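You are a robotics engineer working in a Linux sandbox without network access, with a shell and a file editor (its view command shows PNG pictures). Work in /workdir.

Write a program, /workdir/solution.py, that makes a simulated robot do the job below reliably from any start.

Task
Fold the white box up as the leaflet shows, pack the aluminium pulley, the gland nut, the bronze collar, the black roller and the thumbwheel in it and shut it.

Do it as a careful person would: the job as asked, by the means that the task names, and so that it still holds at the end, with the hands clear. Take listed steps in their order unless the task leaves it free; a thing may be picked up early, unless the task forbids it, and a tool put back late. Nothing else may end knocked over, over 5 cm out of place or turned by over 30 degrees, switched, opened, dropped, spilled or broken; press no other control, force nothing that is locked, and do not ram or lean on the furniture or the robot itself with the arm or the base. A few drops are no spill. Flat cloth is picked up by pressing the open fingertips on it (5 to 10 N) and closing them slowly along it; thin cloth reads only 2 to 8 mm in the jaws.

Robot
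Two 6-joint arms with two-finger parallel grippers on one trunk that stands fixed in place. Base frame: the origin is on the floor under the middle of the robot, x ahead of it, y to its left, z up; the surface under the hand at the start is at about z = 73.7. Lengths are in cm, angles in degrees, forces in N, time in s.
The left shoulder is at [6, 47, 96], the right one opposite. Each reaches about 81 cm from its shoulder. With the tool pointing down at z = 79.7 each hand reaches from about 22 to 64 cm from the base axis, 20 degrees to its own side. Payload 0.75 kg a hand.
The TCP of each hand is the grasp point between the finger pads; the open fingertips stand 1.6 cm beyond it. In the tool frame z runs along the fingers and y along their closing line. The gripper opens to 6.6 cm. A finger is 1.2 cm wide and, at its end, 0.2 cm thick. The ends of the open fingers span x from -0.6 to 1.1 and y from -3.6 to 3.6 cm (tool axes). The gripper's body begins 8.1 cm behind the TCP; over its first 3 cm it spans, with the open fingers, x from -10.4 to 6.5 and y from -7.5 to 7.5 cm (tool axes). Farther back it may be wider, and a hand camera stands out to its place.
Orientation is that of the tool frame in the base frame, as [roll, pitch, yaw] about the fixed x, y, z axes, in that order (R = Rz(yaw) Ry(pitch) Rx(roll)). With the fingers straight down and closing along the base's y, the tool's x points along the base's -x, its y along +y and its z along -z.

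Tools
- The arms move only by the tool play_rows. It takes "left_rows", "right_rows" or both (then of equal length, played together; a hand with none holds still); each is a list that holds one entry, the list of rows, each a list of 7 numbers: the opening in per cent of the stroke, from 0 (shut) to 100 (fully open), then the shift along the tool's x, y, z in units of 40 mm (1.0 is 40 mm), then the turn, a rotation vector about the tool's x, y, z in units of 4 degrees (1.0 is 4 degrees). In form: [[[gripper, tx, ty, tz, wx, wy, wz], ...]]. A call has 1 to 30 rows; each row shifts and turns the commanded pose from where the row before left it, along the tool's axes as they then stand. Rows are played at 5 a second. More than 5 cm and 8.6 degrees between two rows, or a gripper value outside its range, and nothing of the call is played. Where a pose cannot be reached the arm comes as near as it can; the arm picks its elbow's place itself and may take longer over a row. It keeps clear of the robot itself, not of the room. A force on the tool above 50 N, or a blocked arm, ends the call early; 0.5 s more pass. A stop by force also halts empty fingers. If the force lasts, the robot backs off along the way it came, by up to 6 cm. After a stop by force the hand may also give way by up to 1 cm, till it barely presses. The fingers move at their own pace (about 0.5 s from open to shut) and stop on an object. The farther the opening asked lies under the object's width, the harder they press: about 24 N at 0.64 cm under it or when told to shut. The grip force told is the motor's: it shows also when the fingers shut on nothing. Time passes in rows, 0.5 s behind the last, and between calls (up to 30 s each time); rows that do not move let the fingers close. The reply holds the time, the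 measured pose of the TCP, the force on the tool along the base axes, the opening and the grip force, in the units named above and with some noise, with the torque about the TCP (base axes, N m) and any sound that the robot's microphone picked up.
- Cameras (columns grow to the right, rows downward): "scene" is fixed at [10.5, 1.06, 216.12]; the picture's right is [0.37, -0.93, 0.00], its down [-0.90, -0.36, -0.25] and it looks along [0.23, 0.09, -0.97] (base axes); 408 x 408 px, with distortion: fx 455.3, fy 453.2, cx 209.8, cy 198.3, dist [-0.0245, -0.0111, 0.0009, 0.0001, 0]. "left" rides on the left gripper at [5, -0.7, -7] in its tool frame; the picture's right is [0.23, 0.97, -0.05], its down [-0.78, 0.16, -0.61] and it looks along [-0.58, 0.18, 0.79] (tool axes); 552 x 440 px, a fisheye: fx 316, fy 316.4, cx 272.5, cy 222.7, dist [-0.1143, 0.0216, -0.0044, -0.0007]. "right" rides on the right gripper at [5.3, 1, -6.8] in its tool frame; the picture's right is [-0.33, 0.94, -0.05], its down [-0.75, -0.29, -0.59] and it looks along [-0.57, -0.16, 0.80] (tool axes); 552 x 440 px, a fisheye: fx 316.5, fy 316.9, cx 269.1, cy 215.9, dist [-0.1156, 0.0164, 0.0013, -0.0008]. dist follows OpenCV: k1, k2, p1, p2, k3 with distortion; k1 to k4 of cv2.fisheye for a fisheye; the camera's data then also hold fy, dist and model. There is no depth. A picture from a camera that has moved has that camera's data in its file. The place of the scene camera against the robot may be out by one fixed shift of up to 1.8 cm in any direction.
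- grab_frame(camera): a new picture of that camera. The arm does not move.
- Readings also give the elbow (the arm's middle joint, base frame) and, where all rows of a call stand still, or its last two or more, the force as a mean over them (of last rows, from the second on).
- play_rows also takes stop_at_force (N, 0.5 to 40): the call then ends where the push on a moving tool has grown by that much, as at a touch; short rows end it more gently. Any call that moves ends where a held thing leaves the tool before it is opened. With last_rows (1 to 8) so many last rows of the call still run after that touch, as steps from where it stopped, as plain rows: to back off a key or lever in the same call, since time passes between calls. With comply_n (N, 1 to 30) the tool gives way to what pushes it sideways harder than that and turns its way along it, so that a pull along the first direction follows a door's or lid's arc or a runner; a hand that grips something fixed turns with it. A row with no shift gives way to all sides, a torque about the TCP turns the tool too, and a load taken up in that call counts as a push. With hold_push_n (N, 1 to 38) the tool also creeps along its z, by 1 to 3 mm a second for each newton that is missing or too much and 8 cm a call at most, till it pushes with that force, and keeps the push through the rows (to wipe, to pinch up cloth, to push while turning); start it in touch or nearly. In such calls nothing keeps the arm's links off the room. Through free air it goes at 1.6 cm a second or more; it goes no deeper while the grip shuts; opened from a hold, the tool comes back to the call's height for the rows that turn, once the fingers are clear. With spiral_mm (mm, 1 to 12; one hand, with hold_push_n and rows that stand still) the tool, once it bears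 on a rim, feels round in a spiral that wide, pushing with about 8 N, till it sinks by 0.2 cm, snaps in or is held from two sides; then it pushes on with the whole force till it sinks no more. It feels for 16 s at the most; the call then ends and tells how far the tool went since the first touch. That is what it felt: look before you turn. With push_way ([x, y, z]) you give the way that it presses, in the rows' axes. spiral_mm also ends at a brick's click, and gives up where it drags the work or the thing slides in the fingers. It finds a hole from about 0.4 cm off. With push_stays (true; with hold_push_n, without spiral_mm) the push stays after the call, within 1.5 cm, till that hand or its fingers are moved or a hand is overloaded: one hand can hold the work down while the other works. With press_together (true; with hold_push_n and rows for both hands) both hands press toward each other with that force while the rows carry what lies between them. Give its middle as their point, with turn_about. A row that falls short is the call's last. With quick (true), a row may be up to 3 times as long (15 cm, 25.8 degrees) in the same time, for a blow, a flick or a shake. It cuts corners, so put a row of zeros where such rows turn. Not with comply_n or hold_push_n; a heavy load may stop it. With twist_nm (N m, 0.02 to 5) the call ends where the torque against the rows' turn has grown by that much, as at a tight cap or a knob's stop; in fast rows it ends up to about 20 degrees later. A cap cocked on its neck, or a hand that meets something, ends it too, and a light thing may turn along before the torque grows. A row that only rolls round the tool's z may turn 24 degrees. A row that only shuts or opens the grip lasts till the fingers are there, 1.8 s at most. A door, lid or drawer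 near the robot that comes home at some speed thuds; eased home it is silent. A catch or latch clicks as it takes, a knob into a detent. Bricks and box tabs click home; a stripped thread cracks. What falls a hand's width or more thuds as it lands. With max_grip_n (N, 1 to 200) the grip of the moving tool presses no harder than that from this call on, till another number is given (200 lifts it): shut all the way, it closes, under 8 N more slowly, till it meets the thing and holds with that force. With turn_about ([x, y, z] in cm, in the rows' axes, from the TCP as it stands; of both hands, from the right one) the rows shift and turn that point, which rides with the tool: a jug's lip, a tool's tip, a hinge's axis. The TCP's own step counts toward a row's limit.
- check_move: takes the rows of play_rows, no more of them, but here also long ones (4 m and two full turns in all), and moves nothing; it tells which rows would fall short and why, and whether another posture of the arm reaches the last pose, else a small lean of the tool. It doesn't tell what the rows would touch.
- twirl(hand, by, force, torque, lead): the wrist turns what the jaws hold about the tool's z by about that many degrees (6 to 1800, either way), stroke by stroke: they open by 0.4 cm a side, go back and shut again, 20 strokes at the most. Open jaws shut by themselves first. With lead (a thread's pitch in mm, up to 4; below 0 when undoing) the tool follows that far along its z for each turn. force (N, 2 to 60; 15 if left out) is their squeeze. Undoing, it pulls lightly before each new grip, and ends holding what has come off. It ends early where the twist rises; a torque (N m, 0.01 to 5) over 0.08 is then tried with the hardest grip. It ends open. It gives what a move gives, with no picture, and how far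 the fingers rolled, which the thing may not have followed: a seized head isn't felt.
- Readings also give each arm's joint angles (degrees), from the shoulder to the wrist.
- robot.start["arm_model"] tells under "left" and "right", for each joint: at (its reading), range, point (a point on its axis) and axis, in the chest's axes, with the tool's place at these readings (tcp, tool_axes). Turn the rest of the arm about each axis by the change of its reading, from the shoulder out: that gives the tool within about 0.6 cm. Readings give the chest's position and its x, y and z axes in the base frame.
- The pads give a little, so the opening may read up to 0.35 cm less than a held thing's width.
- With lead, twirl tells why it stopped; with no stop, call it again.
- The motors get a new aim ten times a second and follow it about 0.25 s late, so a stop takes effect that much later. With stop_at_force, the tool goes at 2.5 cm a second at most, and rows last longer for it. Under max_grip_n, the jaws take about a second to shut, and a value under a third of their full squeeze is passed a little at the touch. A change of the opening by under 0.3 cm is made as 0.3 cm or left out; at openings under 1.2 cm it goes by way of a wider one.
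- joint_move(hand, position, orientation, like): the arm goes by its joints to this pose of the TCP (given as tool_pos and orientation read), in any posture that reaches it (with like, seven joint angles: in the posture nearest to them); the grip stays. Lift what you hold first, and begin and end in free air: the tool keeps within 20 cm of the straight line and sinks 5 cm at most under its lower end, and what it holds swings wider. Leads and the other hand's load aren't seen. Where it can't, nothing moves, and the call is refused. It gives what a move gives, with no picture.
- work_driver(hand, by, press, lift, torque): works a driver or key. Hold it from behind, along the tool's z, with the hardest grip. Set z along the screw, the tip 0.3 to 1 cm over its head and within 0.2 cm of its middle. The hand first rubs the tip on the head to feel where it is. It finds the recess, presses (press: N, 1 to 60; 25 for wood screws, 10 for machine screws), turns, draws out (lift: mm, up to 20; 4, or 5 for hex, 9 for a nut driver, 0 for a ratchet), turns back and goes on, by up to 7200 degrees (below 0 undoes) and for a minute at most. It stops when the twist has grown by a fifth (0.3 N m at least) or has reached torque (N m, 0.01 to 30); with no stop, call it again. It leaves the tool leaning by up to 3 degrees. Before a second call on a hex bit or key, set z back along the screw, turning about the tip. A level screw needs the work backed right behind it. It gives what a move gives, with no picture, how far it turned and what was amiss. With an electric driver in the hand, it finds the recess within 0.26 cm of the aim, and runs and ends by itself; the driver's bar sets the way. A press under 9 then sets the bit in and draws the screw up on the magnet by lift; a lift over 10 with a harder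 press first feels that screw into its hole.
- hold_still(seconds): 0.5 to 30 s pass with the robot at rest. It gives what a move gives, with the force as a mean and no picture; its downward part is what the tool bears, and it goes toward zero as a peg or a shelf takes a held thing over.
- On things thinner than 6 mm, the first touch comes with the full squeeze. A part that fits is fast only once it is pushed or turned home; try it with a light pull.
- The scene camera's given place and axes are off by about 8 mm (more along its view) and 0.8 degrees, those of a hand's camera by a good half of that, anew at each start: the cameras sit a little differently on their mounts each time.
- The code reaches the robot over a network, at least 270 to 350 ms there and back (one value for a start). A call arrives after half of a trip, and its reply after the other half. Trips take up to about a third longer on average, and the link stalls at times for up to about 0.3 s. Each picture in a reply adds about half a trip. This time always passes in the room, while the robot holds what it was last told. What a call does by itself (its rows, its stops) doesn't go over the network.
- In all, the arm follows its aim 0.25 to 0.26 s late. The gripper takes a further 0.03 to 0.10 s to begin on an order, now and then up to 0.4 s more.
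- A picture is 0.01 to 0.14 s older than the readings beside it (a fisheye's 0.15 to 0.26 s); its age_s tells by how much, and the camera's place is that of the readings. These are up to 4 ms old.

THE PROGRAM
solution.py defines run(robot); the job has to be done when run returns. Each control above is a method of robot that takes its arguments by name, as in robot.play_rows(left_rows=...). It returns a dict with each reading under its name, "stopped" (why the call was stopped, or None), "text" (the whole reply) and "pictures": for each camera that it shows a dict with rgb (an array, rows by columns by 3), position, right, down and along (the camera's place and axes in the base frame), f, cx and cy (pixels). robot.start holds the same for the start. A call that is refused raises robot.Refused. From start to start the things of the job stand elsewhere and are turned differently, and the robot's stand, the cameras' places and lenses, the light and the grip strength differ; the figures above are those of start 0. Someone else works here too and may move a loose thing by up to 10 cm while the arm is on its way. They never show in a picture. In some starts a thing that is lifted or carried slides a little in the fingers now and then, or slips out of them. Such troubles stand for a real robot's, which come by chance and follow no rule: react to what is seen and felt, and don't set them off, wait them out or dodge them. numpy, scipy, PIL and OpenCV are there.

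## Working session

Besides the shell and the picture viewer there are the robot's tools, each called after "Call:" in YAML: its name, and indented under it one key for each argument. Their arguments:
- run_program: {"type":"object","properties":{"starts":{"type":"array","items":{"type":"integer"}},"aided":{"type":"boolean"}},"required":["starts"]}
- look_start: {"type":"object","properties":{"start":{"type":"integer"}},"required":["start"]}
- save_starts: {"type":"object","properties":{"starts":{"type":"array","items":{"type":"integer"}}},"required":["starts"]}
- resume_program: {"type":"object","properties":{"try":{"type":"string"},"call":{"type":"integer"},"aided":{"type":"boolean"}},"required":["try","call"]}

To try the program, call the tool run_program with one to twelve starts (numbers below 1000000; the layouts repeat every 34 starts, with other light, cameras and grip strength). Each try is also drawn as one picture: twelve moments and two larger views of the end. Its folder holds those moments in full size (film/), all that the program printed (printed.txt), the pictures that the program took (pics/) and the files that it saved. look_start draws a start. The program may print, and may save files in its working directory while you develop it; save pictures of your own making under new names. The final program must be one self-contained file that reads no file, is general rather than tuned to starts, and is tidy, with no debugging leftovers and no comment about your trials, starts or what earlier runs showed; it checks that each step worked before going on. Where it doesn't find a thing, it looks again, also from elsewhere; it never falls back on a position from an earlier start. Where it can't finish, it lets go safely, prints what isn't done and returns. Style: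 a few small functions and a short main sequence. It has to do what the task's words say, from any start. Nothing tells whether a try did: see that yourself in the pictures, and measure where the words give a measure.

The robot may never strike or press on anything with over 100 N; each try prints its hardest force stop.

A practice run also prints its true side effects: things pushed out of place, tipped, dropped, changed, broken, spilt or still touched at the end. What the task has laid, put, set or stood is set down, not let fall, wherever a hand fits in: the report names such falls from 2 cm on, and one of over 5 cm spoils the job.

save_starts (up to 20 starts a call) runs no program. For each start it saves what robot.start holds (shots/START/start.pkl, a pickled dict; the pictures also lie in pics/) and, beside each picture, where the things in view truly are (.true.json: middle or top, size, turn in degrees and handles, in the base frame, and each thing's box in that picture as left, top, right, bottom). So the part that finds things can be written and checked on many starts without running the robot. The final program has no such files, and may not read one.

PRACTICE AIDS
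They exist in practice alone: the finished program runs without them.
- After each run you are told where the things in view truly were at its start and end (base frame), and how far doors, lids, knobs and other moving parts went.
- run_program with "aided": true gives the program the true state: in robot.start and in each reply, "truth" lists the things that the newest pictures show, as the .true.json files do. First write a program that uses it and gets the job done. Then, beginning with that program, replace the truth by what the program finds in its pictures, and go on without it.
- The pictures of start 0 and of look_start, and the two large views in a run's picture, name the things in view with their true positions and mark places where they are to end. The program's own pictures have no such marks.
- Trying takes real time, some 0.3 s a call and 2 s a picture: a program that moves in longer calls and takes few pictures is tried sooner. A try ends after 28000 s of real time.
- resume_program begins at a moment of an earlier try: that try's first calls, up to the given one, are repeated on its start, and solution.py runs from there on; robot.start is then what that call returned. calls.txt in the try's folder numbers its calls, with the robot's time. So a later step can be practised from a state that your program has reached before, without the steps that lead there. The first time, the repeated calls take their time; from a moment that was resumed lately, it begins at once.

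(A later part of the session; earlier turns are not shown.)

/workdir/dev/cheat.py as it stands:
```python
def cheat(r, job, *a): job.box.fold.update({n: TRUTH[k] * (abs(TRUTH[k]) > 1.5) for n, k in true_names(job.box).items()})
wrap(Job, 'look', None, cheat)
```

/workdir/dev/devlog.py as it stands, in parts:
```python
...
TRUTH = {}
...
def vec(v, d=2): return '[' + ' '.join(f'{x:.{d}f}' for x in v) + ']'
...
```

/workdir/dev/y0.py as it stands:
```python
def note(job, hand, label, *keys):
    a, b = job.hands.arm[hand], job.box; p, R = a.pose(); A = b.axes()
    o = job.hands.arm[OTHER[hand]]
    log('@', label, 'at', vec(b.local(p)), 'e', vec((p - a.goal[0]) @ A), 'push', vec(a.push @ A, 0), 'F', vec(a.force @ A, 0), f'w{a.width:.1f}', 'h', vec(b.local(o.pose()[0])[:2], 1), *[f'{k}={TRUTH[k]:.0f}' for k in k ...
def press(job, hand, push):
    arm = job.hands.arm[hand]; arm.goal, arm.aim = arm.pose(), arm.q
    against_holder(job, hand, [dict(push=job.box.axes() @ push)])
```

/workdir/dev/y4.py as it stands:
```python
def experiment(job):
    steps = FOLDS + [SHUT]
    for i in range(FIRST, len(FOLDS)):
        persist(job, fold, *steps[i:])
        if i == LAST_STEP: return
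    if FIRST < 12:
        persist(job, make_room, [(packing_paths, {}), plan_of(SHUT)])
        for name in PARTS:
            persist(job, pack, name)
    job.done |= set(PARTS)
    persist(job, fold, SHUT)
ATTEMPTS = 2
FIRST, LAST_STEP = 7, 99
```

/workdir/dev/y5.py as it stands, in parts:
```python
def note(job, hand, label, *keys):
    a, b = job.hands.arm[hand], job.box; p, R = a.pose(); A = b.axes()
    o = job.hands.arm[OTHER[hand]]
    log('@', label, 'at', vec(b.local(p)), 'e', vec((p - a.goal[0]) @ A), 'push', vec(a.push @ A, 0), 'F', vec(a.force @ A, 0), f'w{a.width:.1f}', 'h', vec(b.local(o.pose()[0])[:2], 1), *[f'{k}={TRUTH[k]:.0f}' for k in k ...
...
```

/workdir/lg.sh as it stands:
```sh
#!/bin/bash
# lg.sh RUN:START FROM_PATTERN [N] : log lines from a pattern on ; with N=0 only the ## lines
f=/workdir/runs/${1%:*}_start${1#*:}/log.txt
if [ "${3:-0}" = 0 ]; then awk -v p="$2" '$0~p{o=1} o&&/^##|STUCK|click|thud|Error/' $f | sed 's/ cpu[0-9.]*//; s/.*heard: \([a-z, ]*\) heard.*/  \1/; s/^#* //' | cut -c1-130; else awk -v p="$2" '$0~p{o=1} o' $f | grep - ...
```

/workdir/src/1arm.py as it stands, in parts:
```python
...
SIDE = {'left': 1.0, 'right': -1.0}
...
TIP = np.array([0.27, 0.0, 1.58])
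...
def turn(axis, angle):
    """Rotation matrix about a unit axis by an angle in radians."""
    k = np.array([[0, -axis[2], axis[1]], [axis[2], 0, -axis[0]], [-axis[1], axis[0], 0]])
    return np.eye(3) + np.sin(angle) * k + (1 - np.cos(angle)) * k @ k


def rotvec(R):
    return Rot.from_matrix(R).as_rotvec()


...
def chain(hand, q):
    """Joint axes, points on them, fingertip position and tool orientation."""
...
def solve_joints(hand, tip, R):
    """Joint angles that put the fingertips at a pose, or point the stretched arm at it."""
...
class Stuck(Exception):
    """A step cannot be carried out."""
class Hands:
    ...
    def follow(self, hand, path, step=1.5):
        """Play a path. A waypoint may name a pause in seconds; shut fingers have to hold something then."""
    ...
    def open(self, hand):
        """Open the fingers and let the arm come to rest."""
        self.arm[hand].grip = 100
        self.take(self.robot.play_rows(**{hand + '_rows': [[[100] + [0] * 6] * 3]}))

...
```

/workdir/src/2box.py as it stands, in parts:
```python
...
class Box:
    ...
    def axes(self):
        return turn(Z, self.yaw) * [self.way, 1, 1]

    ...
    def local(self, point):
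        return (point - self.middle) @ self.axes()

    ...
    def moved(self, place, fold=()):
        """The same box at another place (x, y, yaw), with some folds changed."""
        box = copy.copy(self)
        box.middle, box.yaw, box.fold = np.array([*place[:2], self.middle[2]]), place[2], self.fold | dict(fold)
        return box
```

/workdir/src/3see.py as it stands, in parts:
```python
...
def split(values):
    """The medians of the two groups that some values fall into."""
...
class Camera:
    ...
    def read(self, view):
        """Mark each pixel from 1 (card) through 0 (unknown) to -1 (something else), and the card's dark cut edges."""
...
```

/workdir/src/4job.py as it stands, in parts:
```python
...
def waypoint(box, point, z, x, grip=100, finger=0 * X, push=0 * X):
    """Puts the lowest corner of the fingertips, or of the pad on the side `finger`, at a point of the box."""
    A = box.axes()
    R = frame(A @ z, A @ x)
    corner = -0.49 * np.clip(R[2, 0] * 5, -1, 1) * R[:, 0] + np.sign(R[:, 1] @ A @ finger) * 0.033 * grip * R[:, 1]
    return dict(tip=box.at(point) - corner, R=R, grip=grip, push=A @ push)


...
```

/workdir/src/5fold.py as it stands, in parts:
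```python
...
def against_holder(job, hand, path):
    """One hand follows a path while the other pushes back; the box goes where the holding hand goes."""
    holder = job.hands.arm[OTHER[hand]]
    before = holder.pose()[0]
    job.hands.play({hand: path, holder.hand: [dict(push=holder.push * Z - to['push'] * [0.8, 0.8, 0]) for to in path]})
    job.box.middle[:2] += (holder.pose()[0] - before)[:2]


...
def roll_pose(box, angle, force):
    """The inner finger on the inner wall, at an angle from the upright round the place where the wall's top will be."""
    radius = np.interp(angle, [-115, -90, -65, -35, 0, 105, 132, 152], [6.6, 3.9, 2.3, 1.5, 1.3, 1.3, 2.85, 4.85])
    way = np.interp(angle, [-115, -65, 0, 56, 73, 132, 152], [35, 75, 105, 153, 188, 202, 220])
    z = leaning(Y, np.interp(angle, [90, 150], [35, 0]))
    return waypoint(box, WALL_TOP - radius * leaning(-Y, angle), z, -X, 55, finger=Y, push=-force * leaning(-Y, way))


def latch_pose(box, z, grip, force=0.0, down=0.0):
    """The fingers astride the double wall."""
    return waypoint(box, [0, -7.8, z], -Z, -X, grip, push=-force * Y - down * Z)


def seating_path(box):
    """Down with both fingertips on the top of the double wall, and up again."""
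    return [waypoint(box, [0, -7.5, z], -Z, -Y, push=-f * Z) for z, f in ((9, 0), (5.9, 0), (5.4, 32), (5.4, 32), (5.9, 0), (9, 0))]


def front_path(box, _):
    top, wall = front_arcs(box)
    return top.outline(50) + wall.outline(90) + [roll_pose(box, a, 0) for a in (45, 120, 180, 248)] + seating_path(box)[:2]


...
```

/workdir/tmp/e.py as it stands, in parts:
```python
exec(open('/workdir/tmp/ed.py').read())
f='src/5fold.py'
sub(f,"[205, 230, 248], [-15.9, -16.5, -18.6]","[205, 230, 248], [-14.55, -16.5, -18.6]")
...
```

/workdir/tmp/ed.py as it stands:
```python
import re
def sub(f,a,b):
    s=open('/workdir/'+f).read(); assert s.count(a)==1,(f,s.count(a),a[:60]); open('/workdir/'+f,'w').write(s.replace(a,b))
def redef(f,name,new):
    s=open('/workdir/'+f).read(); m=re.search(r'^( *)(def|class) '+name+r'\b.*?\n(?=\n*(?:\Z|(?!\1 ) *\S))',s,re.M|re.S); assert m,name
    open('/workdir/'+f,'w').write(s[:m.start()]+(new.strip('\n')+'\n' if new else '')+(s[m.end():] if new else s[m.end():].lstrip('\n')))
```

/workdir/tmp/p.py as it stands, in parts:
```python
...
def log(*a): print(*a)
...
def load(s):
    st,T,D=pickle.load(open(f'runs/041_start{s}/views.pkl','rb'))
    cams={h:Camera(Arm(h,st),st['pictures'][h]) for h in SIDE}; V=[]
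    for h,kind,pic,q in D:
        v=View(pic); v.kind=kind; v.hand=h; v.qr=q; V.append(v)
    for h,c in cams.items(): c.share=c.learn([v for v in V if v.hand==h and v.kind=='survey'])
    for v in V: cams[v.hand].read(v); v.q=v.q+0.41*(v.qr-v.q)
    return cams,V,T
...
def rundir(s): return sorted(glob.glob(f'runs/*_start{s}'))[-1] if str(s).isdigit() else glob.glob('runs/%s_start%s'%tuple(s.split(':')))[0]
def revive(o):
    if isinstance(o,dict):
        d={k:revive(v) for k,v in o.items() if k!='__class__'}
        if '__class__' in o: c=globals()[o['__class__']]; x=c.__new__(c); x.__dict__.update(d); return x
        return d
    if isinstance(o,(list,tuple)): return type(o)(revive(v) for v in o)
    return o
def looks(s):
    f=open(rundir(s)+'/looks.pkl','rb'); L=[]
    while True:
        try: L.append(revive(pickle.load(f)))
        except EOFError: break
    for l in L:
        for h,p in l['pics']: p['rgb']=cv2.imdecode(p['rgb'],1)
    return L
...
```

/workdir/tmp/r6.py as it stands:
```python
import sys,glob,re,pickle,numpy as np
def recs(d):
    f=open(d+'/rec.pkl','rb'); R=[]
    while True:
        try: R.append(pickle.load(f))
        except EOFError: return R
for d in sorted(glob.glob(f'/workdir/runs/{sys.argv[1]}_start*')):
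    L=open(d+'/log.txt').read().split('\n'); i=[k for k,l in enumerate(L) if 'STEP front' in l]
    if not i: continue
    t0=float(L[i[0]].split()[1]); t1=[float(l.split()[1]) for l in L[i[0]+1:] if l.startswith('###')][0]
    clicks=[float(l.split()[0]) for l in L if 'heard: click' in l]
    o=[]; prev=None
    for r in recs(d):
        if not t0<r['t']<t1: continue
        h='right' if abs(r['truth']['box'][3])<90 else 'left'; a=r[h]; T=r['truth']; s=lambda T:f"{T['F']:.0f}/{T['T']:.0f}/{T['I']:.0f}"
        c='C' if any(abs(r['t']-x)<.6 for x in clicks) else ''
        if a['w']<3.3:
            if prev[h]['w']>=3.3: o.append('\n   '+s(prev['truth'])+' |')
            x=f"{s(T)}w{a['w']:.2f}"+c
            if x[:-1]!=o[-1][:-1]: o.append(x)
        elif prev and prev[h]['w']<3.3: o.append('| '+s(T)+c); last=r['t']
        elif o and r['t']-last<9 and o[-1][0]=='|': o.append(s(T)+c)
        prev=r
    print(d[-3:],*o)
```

```bash
cd /workdir && (cat dev/y0.py dev/y4.py; cat <<'EOF'
FIRST, LAST_STEP, ATTEMPTS = 6, 6, 1
def latch_inner_wall(job):
    hands, box, hand = job.hands, job.box, job.box.front_hand
    arm, clicks = hands.arm[hand], hands.clicks
    def show(label): note(job, hand, f'{label} c{hands.clicks} w{arm.width:.2f} ' + '/'.join(f'{TRUTH[k]:.1f}' for k in 'FTI'))
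    for force in (8, 16, 22, 25, 25, 25):
        against_holder(job, hand, [latch_pose(box, 1.4, 0, force, -0.2 * force)] * 5); show(force)
        if arm.width < 1: break
    for z, grip, force, down in ((1.4, 6, 14, 0), (1.4, 12, 14, 0), (1.4, 19, 14, 3), (1.1, 19, 14, 9), (0.8, 19, 12, 9), (0.5, 19, 9, 8), (0.5, 19, 5, 6), (0.5, 19, 0, 0)):
        against_holder(job, hand, [latch_pose(box, z, grip, force, down)] * 3); show(grip)
    against_holder(job, hand, [*[latch_pose(box, 0.6, 100)] * 4, latch_pose(box, 9, 100)]); show('open')
    for y, force in ((-7.5, 30), (-7.1, 30), (-7.1, 40)):
        if hands.clicks: break
        for z, f in ((9, 0), (5.9, 0), (5.4, 12), (5.4, force), (5.9, 0)):
            hands.follow(hand, [waypoint(box, [0, y, z], -Z, -Y, push=-f * Z)] * 2)
            if z < 9: show(y)
EOF
) > dev/y5.py; python mkx.py dev/y5.py 103
```

```text
(no output)
```

Call:
resume_program:
  try: "054_start103"
  call: 274
  aided: true

```text
start 103: the program ran to its end; ended at 664 s after 59 calls; force stops 0; side effects: none; picture: runs/055_start103/film.png
truly, at the start (base frame, cm): white box middle [33.2, -3.9, 74.5], turned -13.0 degrees; aluminium pulley middle [40.1, -33.7, 75.3], turned -158.0 degrees; white box inside top [33.2, -3.7, 74.7], turned -13.0 degrees; gland nut middle [49.2, -28.3, 75.3], turned -8.0 degrees; bronze collar middle [55.6, 11.0, 75.4], turned -72.0 degrees; black roller middle [58.1, 31.0, 75.3], turned -152.0 degrees; thumbwheel middle [54.0, -35.7, 75.2], turned 60.0 degrees; white box back wall middle [35.7, 6.6, 74.5], turned to -0.0 degrees (shut 90.0, open 0.0); white box lid middle [38.1, 16.5, 74.5], turned to 0.0 degrees (shut 90.0, open 0.0); white box left back ear middle [23.3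, 9.5, 74.5], turned to 0.0 degrees (shut 90.0, open 0.0); white box left lid wing middle [26.8, 19.5, 74.5], turned to 0.0 degrees (shut 90.0, open 0.0); white box inner wall middle [29.4, -19.9, 74.5], turned to -0.0 degrees (shut 90.0, open 0.0); white box right back ear middle [48.0, 3.6, 74.5], turned to 0.0 degrees (shut 90.0, open 0.0); white box right lid wing middle [49.5, 14.1, 74.5], turned to 0.0 degrees (shut 90.0, open 0.0); white box wall top middle [30.0, -17.1, 74.5], turned to -0.0 degrees (shut 90.0, open 0.0); white box left side middle [20.8, -0.9, 74.5], turned to 0.0 degrees (shut 90.0, open 0.0)
truly, at the end (base frame, cm): white box middle [36.0, -2.6, 74.5], turned 2.0 degrees; aluminium pulley middle [40.1, -33.7, 75.3], turned -158.0 degrees; white box inside top [36.0, -2.4, 74.7], turned 2.0 degrees; gland nut middle [49.2, -28.3, 75.3], turned -8.0 degrees; bronze collar middle [63.5, 38.9, 75.4], turned -53.0 degrees; black roller middle [57.8, 44.5, 75.3], turned -138.0 degrees; thumbwheel middle [54.0, -35.7, 75.2], turned 60.0 degrees; white box lid flap middle [35.1, 28.1, 74.5], turned to 0.0 degrees (shut 90.0, open 0.0); white box left lid wing middle [23.7, 18.3, 74.5], turned to 0.1 degrees (shut 90.0, open 0.0); white box lid middle [35.4, 18.3, 74.5], turned to -0.0 degrees (shut 90.0, open 0.0); white box wall top middle [36.3, -10.4, 79.7], turned to 80.7 degrees (shut 90.0, open 0.0); white box right lid wing middle [47.1, 19.0, 74.5], turned to 0.2 degrees (shut 90.0, open 0.0); white box front wall middle [36.3, -10.8, 77.1], turned to 89.5 degrees (shut 90.0, open 0.0); white box inner wall middle [36.3, -10.1, 77.2], turned to 98.4 degrees (shut 90.0, open 0.0)
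truly, parts that move: white box back wall turns from 90 (shut) to 0 (open) degrees: -0 at the start, -1.8 to 0.3 on the way, 0 at the end; white box lid turns from 90 (shut) to 0 (open) degrees: 0 at the start, -0.1 to 1.7 on the way, -0 at the end; white box left back ear turns from 90 (shut) to 0 (open) degrees: 0 at the start, -75.3 to 158.6 on the way, 85.3 at the end; white box left lid wing turns from 90 (shut) to 0 (open) degrees: 0 at the start, 0 to 0.1 on the way, 0.1 at the end; white box inner wall turns from 90 (shut) to 0 (open) degrees: -0 at the start, -0 to 110.9 on the way, 98.4 at the end; white box right back ear turns from 90 (shut) to 0 (open) degrees: 0 at the start, -72.6 to 157.6 on the way, 84.8 at the end; white box right lid wing turns from 90 (shut) to 0 (open) degrees: 0 at the start, 0 to 0.2 on the way, 0.2 at the end; white box wall top turns from 90 (shut) to 0 (open) degrees: -0 at the start, -0.2 to 97.6 on the way, 80.7 at the end
```

```bash
cd /workdir && grep '^@\|CRASH\|STUCK\|^##' runs/055_start103/log.txt | cut -c1-150
```

```text
## 0 survey z 74.53401467828992
### 565 STEP front wall
## 578 glance p3 box[36.3 -2.6 1.8] err[0.2 -0.2 0.2] F=0/0 T=0/0 I=0/0 cpu0.1 
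@ 8 c0 w0.80 90.0/69.1/110.9 at [0.32 -7.95 1.34] e [0.28 -0.20 -0.06] push [0 -8 2] F [9 17 -8] w0.8 h [-0.2 4.9]
@ 6 c0 w0.84 90.0/69.2/110.9 at [0.32 -7.96 1.34] e [0.31 -0.17 -0.06] push [0 -14 0] F [11 25 -7] w0.8 h [-0.2 4.9]
@ 12 c0 w0.80 90.0/69.2/110.9 at [0.32 -7.96 1.34] e [0.32 -0.16 -0.06] push [0 -14 0] F [4 18 -8] w0.8 h [-0.2 4.9]
@ 19 c0 w1.40 90.0/70.2/109.8 at [0.34 -8.25 1.31] e [0.33 -0.45 -0.09] push [0 -14 -3] F [9 20 -5] w1.4 h [-0.2 4.9]
@ 19 c2 w1.40 89.6/80.8/99.6 at [0.35 -8.24 1.18] e [0.36 -0.44 0.08] push [0 -14 -9] F [-1 10 12] w1.4 h [-0.2 4.9]
@ 19 c2 w1.36 89.6/80.9/99.6 at [0.33 -8.21 0.75] e [0.34 -0.41 -0.05] push [-0 -12 -9] F [0 11 10] w1.4 h [-0.2 4.9]
@ 19 c2 w1.33 89.6/81.0/99.4 at [0.34 -8.20 0.36] e [0.33 -0.40 -0.14] push [0 -9 -8] F [-2 6 9] w1.3 h [-0.2 4.9]
@ 19 c2 w1.29 89.6/81.0/99.4 at [0.32 -8.18 0.33] e [0.33 -0.38 -0.17] push [-0 -5 -6] F [1 5 5] w1.3 h [-0.2 4.9]
@ 19 c2 w1.23 89.6/81.0/99.4 at [0.31 -8.13 0.35] e [0.31 -0.33 -0.15] push [0 0 0] F [-3 -4 3] w1.2 h [-0.2 4.9]
@ open c2 w6.54 89.5/80.7/98.4 at [0.35 -8.08 9.03] e [0.35 -0.28 0.03] push [0 0 0] F [-0 -0 -6] w6.5 h [-0.2 4.9]
## 664 look p5 box[36.2 -3.1 1.8] err[0.1 -0.2 0.4] F=90/90 T=90/81 I=90/98 cpu0.1 
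### 664 END
```

```bash
cd /workdir && cat > tmp/e1.py <<'EOF'
from ed import *
f='src/5fold.py'
redef(f,'seating_path','')
redef(f,'latch_inner_wall','''
def latch_inner_wall(job):
    """Squeeze and push the inner wall's foot along the floor; then, with the grip eased, draw its tabs down into their slots."""
    box, hand = job.box, job.box.front_hand
    arm = job.hands.arm[hand]
    for force in (8, 16, 22, 25, 25, 25):
        against_holder(job, hand, [latch_pose(box, 1.4, 0, force, -0.2 * force)] * 5)
        if arm.width < 0.4:
            raise Stuck('the front wall has not come up')
        if arm.width < 1:
            break
    against_holder(job, hand, [latch_pose(box, 1.4, 0, 14)] + [latch_pose(box, 1.4, 19, 14, 3)] * 4)
    for z, force, down in ((1.1, 14, 9), (0.8, 13, 10), (0.5, 10, 9)):
        against_holder(job, hand, [latch_pose(box, z, 19, force, down)] * 3)
    against_holder(job, hand, [latch_pose(box, 0.5, 19), *[latch_pose(box, 0.6, 100)] * 4, latch_pose(box, 9, 100)])
''')
sub(f,"[roll_pose(box, a, 0) for a in (45, 120, 180, 248)] + seating_path(box)[:2]","[roll_pose(box, a, 0) for a in (-115, 0, 105, 152)] + [latch_pose(box, 9, 100)]")
EOF
cd tmp && python e1.py && cd ..; ./lg.sh 054:110 glance 9; echo; ./lg.sh 054:100 'STEP front' 12; echo;  grep -B7 -m1 STUCK runs/054_start111/log.txt | sed 's/ box=([^)]*)//' | cut -c1-170; grep -h 'room\|## .* slide\|## .* look' runs/054_start107/log.txt | head -12 | cut -c1-100
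```

```text
## 200 glance p29 box[40.3 3.9 -23.1] err[-0.0 -0.1 -0.4] Rs=0/0 cpu0.1
203 r[12.4 -2.6 11.6] e[-0.16 0.01 0.70] F[-12 -9 1] w6.6
206 r[12.7 -2.5 1.0] e[0.12 0.05 0.18] F[-9 -6 8] w6.5
207 r[12.0 -2.5 1.0] e[-0.01 0.11 0.05] F[21 5 -5] w6.6
209 stopped in row 3 (right hand): the arm was blocked (hand on something outside); the commanded pose is now the measured one stopped in row 3 (right
   STUCK stopped in row 3 (right hand): the arm was blocked (hand on something outside); the commanded pose is now the measured one
211 r[12.3 -6.6 9.4] e[0.15 0.25 -0.33] F[12 7 -4] w6.6 Rs=1
213 r[7.8 -48.5 29.4] e[0.38 0.23 0.21] F[6 3 4] w6.6
214 l[-6.3 0.7 9.2] e[0.14 -0.32 -0.25] F[8 -7 -5] w3.3

### 709 STEP front wall
712 l[-0.1 4.8 10.7] e[-0.04 0.19 0.47] F[-7 6 2] w6.6
715 l[0.0 4.7 0.2] e[0.04 0.13 -0.16] F[-1 4 23] w3.3
## 719 glance p60 box[36.6 2.0 -14.1] err[0.1 -0.1 0.2] F=0/0 T=0/0 I=0/1 cpu0.1
722 r[-0.1 -15.9 11.0] e[0.00 0.35 -0.13] F[7 8 -3] w6.6
724 r[-0.1 -16.6 0.9] e[-0.18 -0.29 -0.10] F[-2 -3 13] w6.6
725 r[-0.2 -15.6 0.9] e[-0.20 0.23 0.01] F[-6 -13 5] w6.6 I=0
727 l[-0.4 3.8 0.3] e[-0.59 -0.66 -0.10] F[4 9 20] w3.2
731 l[-0.1 4.5 0.2] e[-0.74 -0.89 -0.17] F[-2 -4 20] w3.3 r[0.0 -16.4 4.1] e[0.01 0.04 0.12] F[1 2 4] w6.6
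733 r[0.1 -15.0 2.1] e[0.09 -0.05 -0.02] F[-4 -5 3] w6.6
734 r[0.2 -13.3 5.4] e[0.27 0.27 0.47] F[-0 -1 -5] w6.6
736 r[0.1 -11.7 6.9] e[0.07 -0.03 -0.05] F[-0 -1 -6] w6.6

706 T=23 Rfe=129 
707 Rfe=128 
708 Rfe=127 
709 T=24 Ls=72 
710 Ls=73 Rfe=126 
711  
714 l[0.4 4.9 0.5] e[0.42 0.11 0.01] F[2 1 2] w3.3 r[0.7 -7.8 5.5] e[0.64 0.14 2.60] F[4 2 4] w3.6 Lfe=126 T=36 I=36 Ls=75 Rfe=132 stopped in row 7 (right hand): the forc
   STUCK stopped in row 7 (right hand): the force on the tool passed its limit at 50 N (the readings are from after the stop); the commanded pose is now the measured one
## 130 slide [33.5 1.2 -2.3] room 2.2
   grip room [ 2.    0.66 -1.19 -2.31 -2.44 -2.65] ['right', 'left']
## 157 look p27 box[42.5 8.2 32.7] err[-0.1 0.0 -0.3] Rs=0/0 cpu0.2 
## 157 slide [33.5 1.3 -2.6] room 2.2
   grip room [ 0.73 -0.8  -2.   -2.36 -2.45 -2.66] ['right', 'left']
## 184 look p29 box[40.8 7.1 26.1] err[-0.0 -0.0 -0.2] Rs=0/0 cpu0.2 
## 184 slide [33.4 1.4 -2.7] room 2.2
   grip room [0.62 0.62 0.62 0.62 0.62 0.62] ['right', 'left']
## 214 look p31 box[38.7 5.4 16.7] err[-0.2 0.0 0.1] Rs=0/0 cpu0.2 
## 214 slide [33.6 1.5 -3.2] room 2.2
   grip room [1.96 1.96 1.96 1.96 1.96 1.96] ['right', 'left']
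## 242 look p33 box[33.9 1.4 -3.4] err[-0.0 -0.1 -0.0] Rs=0/0 cpu0.2 
```

```bash
cd /workdir && cat > tmp/r8.py <<'EOF'
exec(open('/workdir/tmp/p.py').read()); exec(open('/workdir/tmp/r6.py').read().split('for d in')[0])
A=[]
for d in sorted(glob.glob('runs/05[34]_start*')+glob.glob('runs/044_start*')):
    R=recs(d); bl=[float(l.split()[0]) for l in open(d+'/log.txt') if 'was blocked' in l and l[0]!=' ']
    for a,b in zip(R,R[1:]):
        for h in SIDE:
            if np.linalg.norm(b[h]['push'][:2])<9: continue
            def lag(r):
                p,Q=chain(h,r[h]['q'])[2:]; c,C=r[h]['cmd']; return np.linalg.norm(c-C@TIP-p+Q@TIP),np.degrees(np.linalg.norm(rotvec(C@Q.T))),np.degrees(solve_joints(h,c,C)-r[h]['q'])
            A.append((any(abs(b['t']-x)<.6 for x in bl),lag(b)[0],lag(a)[0],lag(b)[1],lag(b)[2],d[5:],b['t'],np.linalg.norm(b[h]['push']),b['t']-a['t']))
def p(x): print(int(x[0]),x[5],f'{x[6]:.0f} lag {x[2]:.1f}->{x[1]:.1f} rot {x[3]:.0f} P{x[7]:.0f} dt{x[8]:.1f}',vec(x[4],0))
for x in sorted([x for x in A if x[0] and x[1]>6],key=lambda x:x[1])[:9]: p(x)
for x in sorted([x for x in A if not x[0]],key=lambda x:-x[1])[:8]: p(x)
print()
for x in sorted([x for x in A if not x[0] and x[1]-x[2]>3],key=lambda x:-x[1])[:5]: p(x)
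EOF
python tmp/r8.py
```

```text
1 054_start110 209 lag 5.1->8.7 rot 8 P18 dt2.0 [8 -2 1 1 1 0]
1 044_start8 231 lag 1.5->9.2 rot 8 P18 dt3.5 [8 -2 0 1 2 0]
1 054_start110 252 lag 5.7->9.8 rot 9 P21 dt1.7 [9 -2 0 1 2 0]
1 044_start8 270 lag 1.4->10.3 rot 9 P21 dt3.6 [9 -2 1 2 1 0]
1 054_start110 295 lag 6.1->10.7 rot 10 P23 dt1.7 [10 -2 1 2 2 0]
1 044_start8 309 lag 1.4->11.4 rot 10 P23 dt3.4 [10 -1 0 2 1 0]
1 044_start8 348 lag 0.7->12.5 rot 11 P26 dt3.5 [11 -1 0 2 2 0]
1 044_start8 387 lag 0.7->13.3 rot 12 P28 dt3.6 [12 -1 0 2 2 0]
0 054_start109 267 lag 6.6->9.5 rot 10 P33 dt1.4 [6 2 2 -0 2 0]
0 044_start1 314 lag 4.3->9.3 rot 10 P34 dt3.4 [6 3 2 -1 2 0]
0 054_start111 276 lag 6.5->9.1 rot 9 P33 dt1.5 [6 3 2 1 2 -0]
0 054_start104 325 lag 6.4->9.1 rot 9 P33 dt1.5 [6 3 2 0 2 -0]
0 044_start12 278 lag 4.1->8.9 rot 9 P33 dt3.0 [6 3 2 -1 2 0]
0 054_start105 295 lag 6.2->8.8 rot 9 P33 dt1.5 [6 3 2 -0 2 -0]
0 044_start3 284 lag 4.1->8.8 rot 9 P33 dt3.0 [6 3 1 -0 2 0]
0 054_start111 192 lag 6.0->8.8 rot 7 P33 dt1.7 [-7 3 1 -2 1 -0]

0 044_start1 314 lag 4.3->9.3 rot 10 P34 dt3.4 [6 3 2 -1 2 0]
0 044_start12 278 lag 4.1->8.9 rot 9 P33 dt3.0 [6 3 2 -1 2 0]
0 044_start3 284 lag 4.1->8.8 rot 9 P33 dt3.0 [6 3 1 -0 2 0]
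0 044_start4 320 lag 4.2->8.8 rot 9 P33 dt3.1 [6 3 2 -1 2 -0]
0 044_start33 273 lag 4.2->8.5 rot 10 P33 dt3.0 [6 3 2 -1 2 0]
```

```bash
cd /workdir && cat >> tmp/r8.py <<'EOF'
print(sorted([round(abs(x[4][0]),2) for x in A if not x[0]])[-8:], sorted([round(abs(x[4][0]),2) for x in A if x[0] and x[1]>6])[:3])
EOF
python tmp/r8.py | tail -1 | sed 's/np.float64//g'; cat > tmp/r9.py <<'EOF'
# r9.py RUN:START t0 t1 KEYS : both hands in the TRUE box frame
exec(open('/workdir/tmp/p.py').read()); exec(open('/workdir/tmp/r6.py').read().split('for d in')[0])
def frame_of(d):
    for g in [d]+sorted(glob.glob('runs/*_'+d.split('_')[-1]))[::-1]:
        l=pickle.load(open(g+'/looks.pkl','rb'))
        if l['kind']=='survey' and g<=d: return revive(l['state']['box']),l['frames'][0]
def truebox(b0,t0,t):
    d=b0.yaw-np.radians(t0[3]); p=b0.middle+turn(Z,d)@(np.array(t[:3])-t0[:3]); return b0.moved([*p[:2],b0.yaw+np.radians((t[3]-t0[3]+180)%360-180)])
if __name__=='__main__' and sys.argv[0].endswith('r9.py'):
  d=rundir(sys.argv[1]); b0,t0=frame_of(d); first=None
  for r in recs(d):
    if not float(sys.argv[2])<=r['t']<=float(sys.argv[3]): continue
    b=truebox(b0,t0,r['truth']['box']); first=first or b; A=b.axes(); o=[]
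    for h in (b.front_hand,b.lid_hand):
        a=r[h]; o+=[h[0]+vec(b.local(a['pose'][0]),1),'P'+vec(a['push']@A,0)]+['e'+vec((a['pose'][0]-a['goal'][0])@A,1),'F'+vec(a['F']@A,0)]*(h==b.front_hand)
    print(f"{r['t']:.0f}",*o,'b'+vec(first.local(b.middle)[:2],1),'/'.join(f"{r['truth'][k]:.0f}" for k in sys.argv[4:]))
EOF
python tmp/r9.py 054:100 723 732 F T I; grep glance runs/054_start100/log.txt | tail -2 | cut -c1-80; python tmp/r9.py 054:100 797 806 F T I;  python tmp/r9.py 054:100 872 881 F T I
```

```text
[(6.57), (6.6), (6.62), (6.63), (6.71), (6.96), (7.09), (7.43)] [(7.6), (7.83), (8.66)]
724 r[0.1 -16.6 0.9] P[-0 0 -5] e[-0.1 -0.3 -0.1] F[-1 -3 13] l[0.2 4.7 0.2] P[0 -0 -30] b[0.0 0.0] 0/0/1
725 r[0.0 -15.6 0.9] P[-0 11 -2] e[-0.2 0.2 0.0] F[-2 -14 5] l[0.1 4.6 0.2] P[0 -9 -30] b[0.0 0.0] -0/0/0
727 r[0.0 -15.6 0.9] P[-0 20 -2] e[-0.2 0.3 0.0] F[1 -13 2] l[-0.3 3.6 0.3] P[0 -16 -30] b[-0.0 0.1] 0/0/0
731 r[-0.2 -17.4 4.1] P[0 0 0] e[0.0 0.0 0.1] F[1 2 4] l[-0.4 3.4 0.2] P[0 0 -30] b[-0.0 0.1] 0/0/0
## 797 glance p63 box[36.6 2.3 -14.1] err[0.1 -0.0 0.2] Lbe=85/71 F=-4/0 T=8/0 I
## 876 glance p66 box[36.6 2.4 -14.1] err[0.2 -0.1 0.2] Lbe=85/71 F=-10/0 T=19/-
800 r[0.1 -15.9 11.0] P[0 0 0] e[-0.1 0.3 -0.1] F[2 9 -3] l[0.2 4.6 0.2] P[0 0 -30] b[0.0 0.0] 0/0/0
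802 r[0.1 -16.4 0.9] P[-0 0 -5] e[-0.2 -0.2 -0.1] F[-1 -0 8] l[0.2 4.6 0.2] P[0 -0 -30] b[0.0 0.0] 0/0/0
804 r[-0.0 -15.6 0.9] P[-0 12 -2] e[-0.2 0.1 0.0] F[-4 -16 8] l[0.2 4.6 0.3] P[0 -9 -30] b[0.0 0.0] -0/0/0
805 r[0.0 -15.6 0.9] P[-0 21 -2] e[-0.2 0.2 0.0] F[2 -17 2] l[-0.2 3.5 0.3] P[0 -17 -30] b[-0.0 0.1] 0/0/0
872 r[3.5 -47.0 29.9] P[0 0 0] e[0.2 0.2 0.2] F[5 3 3] l[0.3 4.6 0.2] P[0 0 -30] b[0.0 0.0] 0/-0/-0
875 r[-10.9 -8.2 33.3] P[0 0 0] e[0.1 -0.3 0.3] F[-1 -14 -6] l[0.3 4.6 0.2] P[0 0 -30] b[0.0 0.0] 0/-0/-0
876 r[-10.8 -8.1 33.3] P[0 0 0] e[0.1 -0.2 0.3] F[-1 -13 -7] l[0.3 4.5 0.2] P[0 0 -30] b[0.0 0.0] 0/-0/-0
879 r[0.1 -16.0 11.0] P[0 0 0] e[-0.1 0.3 -0.1] F[4 8 -3] l[0.3 4.5 0.2] P[0 0 -30] b[0.0 0.0] 0/-0/-0
```

```bash
cd /workdir && python tmp/r9.py 054:111 668 706 F T I Lfe | awk 'NR<=14 || NR%3==0'; echo; python tmp/r9.py 054:108 682 740 F T I | awk 'NR%3==1'
```

```text
669 r[-0.0 -15.7 1.0] P[-0 20 -2] e[-0.2 0.1 0.0] F[-8 -21 6] l[0.0 4.8 0.4] P[0 -16 -30] b[0.0 0.0] 0/-0/0/86
674 r[0.2 -16.5 4.0] P[0 0 0] e[0.1 -0.1 -0.0] F[3 1 4] l[0.1 4.7 0.4] P[0 0 -30] b[0.0 0.0] 1/1/24/86
676 r[0.1 -15.1 2.1] P[0 0 0] e[0.0 -0.0 -0.1] F[-8 -1 4] l[0.1 4.7 0.4] P[0 0 -30] b[0.0 0.0] 1/1/24/86
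677 r[0.3 -13.7 5.2] P[-0 1 4] e[0.2 0.1 0.3] F[-0 -1 -8] l[0.1 4.7 0.4] P[0 -1 -30] b[0.0 0.0] 9/6/33/86
679 r[0.3 -12.2 6.9] P[-0 1 1] e[0.2 -0.4 -0.0] F[-1 -4 -7] l[0.1 4.7 0.4] P[0 -1 -30] b[0.0 0.0] 18/10/42/86
681 r[0.3 -9.8 8.6] P[-0 3 2] e[0.2 -0.2 0.3] F[-1 -4 -4] l[0.1 4.7 0.4] P[0 -2 -30] b[0.0 0.0] 34/13/51/86
682 r[0.3 -7.2 9.8] P[-0 3 1] e[0.2 0.1 0.6] F[-8 -6 3] l[0.1 4.7 0.4] P[0 -3 -30] b[0.0 0.0] 56/12/49/86
684 r[0.3 -5.4 9.9] P[-0 3 0] e[0.2 0.2 0.4] F[-9 -6 6] l[0.1 4.7 0.4] P[0 -2 -30] b[0.0 0.0] 68/13/52/87
687 r[0.1 -14.6 13.6] P[0 0 0] e[0.0 -0.0 -0.0] F[-2 -0 -6] l[0.1 4.7 0.4] P[0 0 -30] b[0.0 0.0] 32/2/26/87
690 r[0.2 -15.7 1.4] P[0 0 0] e[0.1 -0.0 0.1] F[-8 -2 4] l[0.1 4.7 0.4] P[0 0 -30] b[0.0 0.0] 35/3/27/86
694 r[0.1 -9.3 5.5] P[-0 5 -1] e[-0.0 0.4 0.1] F[-8 -6 4] l[0.1 4.8 0.4] P[0 -4 -30] b[-0.0 -0.1] 90/4/28/90
695 r[0.1 -8.9 5.3] P[-0 7 -5] e[-0.0 0.2 0.0] F[-12 -10 8] l[0.1 4.8 0.4] P[0 -5 -30] b[-0.0 -0.1] 91/11/38/93
696 r[0.1 -8.9 5.2] P[-0 5 -6] e[-0.0 0.1 0.1] F[-6 -9 11] l[0.1 4.7 0.4] P[0 -4 -30] b[0.0 0.0] 91/13/41/107
697 r[0.1 -8.7 5.1] P[-0 7 -9] e[0.0 0.1 0.1] F[-6 -10 13] l[0.1 4.7 0.4] P[0 -6 -30] b[0.0 0.0] 92/16/45/115
698 r[0.1 -8.6 5.0] P[-0 8 -13] e[0.0 0.1 0.2] F[-7 -11 15] l[0.1 4.7 0.4] P[0 -6 -30] b[0.0 0.0] 93/18/47/117
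702 r[0.2 -8.0 4.8] P[0 -3 -22] e[0.1 0.5 0.4] F[-7 2 23] l[0.1 4.7 0.4] P[-0 3 -30] b[0.0 0.0] 98/22/50/122
706 r[0.2 -8.1 4.7] P[0 -5 -30] e[0.1 0.4 0.4] F[-3 4 27] l[0.1 4.7 0.4] P[-0 4 -30] b[0.0 0.0] 97/23/50/122

683 r[-0.0 -16.4 1.0] P[-0 0 -5] e[-0.2 -0.2 -0.0] F[-2 -2 7] l[-0.2 4.6 0.3] P[0 -0 -30] b[0.0 0.0] 0/0/0
691 r[0.3 -16.5 4.0] P[0 0 0] e[0.1 -0.0 -0.0] F[1 2 4] l[-0.2 4.5 0.3] P[0 0 -30] b[0.0 0.0] 0/2/17
696 r[0.4 -12.3 6.8] P[-0 1 1] e[0.2 -0.5 -0.2] F[-3 -5 -7] l[-0.2 4.5 0.3] P[0 -1 -30] b[0.0 0.0] 16/13/37
700 r[0.4 -5.4 9.8] P[-0 2 0] e[0.3 0.1 0.3] F[-8 -9 4] l[-0.2 4.5 0.3] P[0 -2 -30] b[0.0 0.0] 71/13/40
710 r[0.1 -9.2 5.5] P[-0 5 -1] e[0.0 0.4 0.2] F[-6 -8 4] l[-0.3 4.6 0.3] P[0 -4 -30] b[0.1 -0.1] 89/5/24
714 r[0.1 -8.4 5.2] P[-0 4 -7] e[-0.0 0.2 0.3] F[-8 -11 13] l[-0.3 4.6 0.3] P[0 -3 -30] b[0.1 -0.1] 91/18/41
717 r[0.1 -8.1 4.8] P[-0 2 -18] e[0.0 0.3 0.2] F[-2 -3 14] l[-0.3 4.6 0.3] P[0 -2 -30] b[0.1 -0.1] 91/36/43
721 r[0.1 -8.5 4.0] P[0 -6 -21] e[-0.0 -0.0 0.0] F[-3 3 16] l[-0.3 4.6 0.3] P[-0 5 -30] b[0.1 -0.1] 86/83/43
725 r[0.5 -7.7 1.6] P[0 -6 -9] e[0.4 -0.2 0.1] F[-5 -2 9] l[-0.3 4.6 0.3] P[-0 5 -30] b[0.1 -0.1] 89/97/62
729 r[0.5 -7.6 1.3] P[0 -9 -11] e[0.4 0.0 0.5] F[-3 4 12] l[-0.3 4.6 0.3] P[-0 7 -30] b[0.1 -0.1] 89/97/62
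732 r[0.6 -7.6 1.3] P[0 -13 -16] e[0.5 0.0 0.5] F[-3 6 17] l[-0.3 4.6 0.4] P[-0 10 -30] b[0.1 -0.1] 89/97/63
739 r[0.6 -7.6 1.4] P[0 -18 -18] e[0.4 0.0 0.8] F[-5 10 24] l[-0.2 4.7 0.3] P[-0 14 -30] b[-0.0 -0.3] 90/71/110
```

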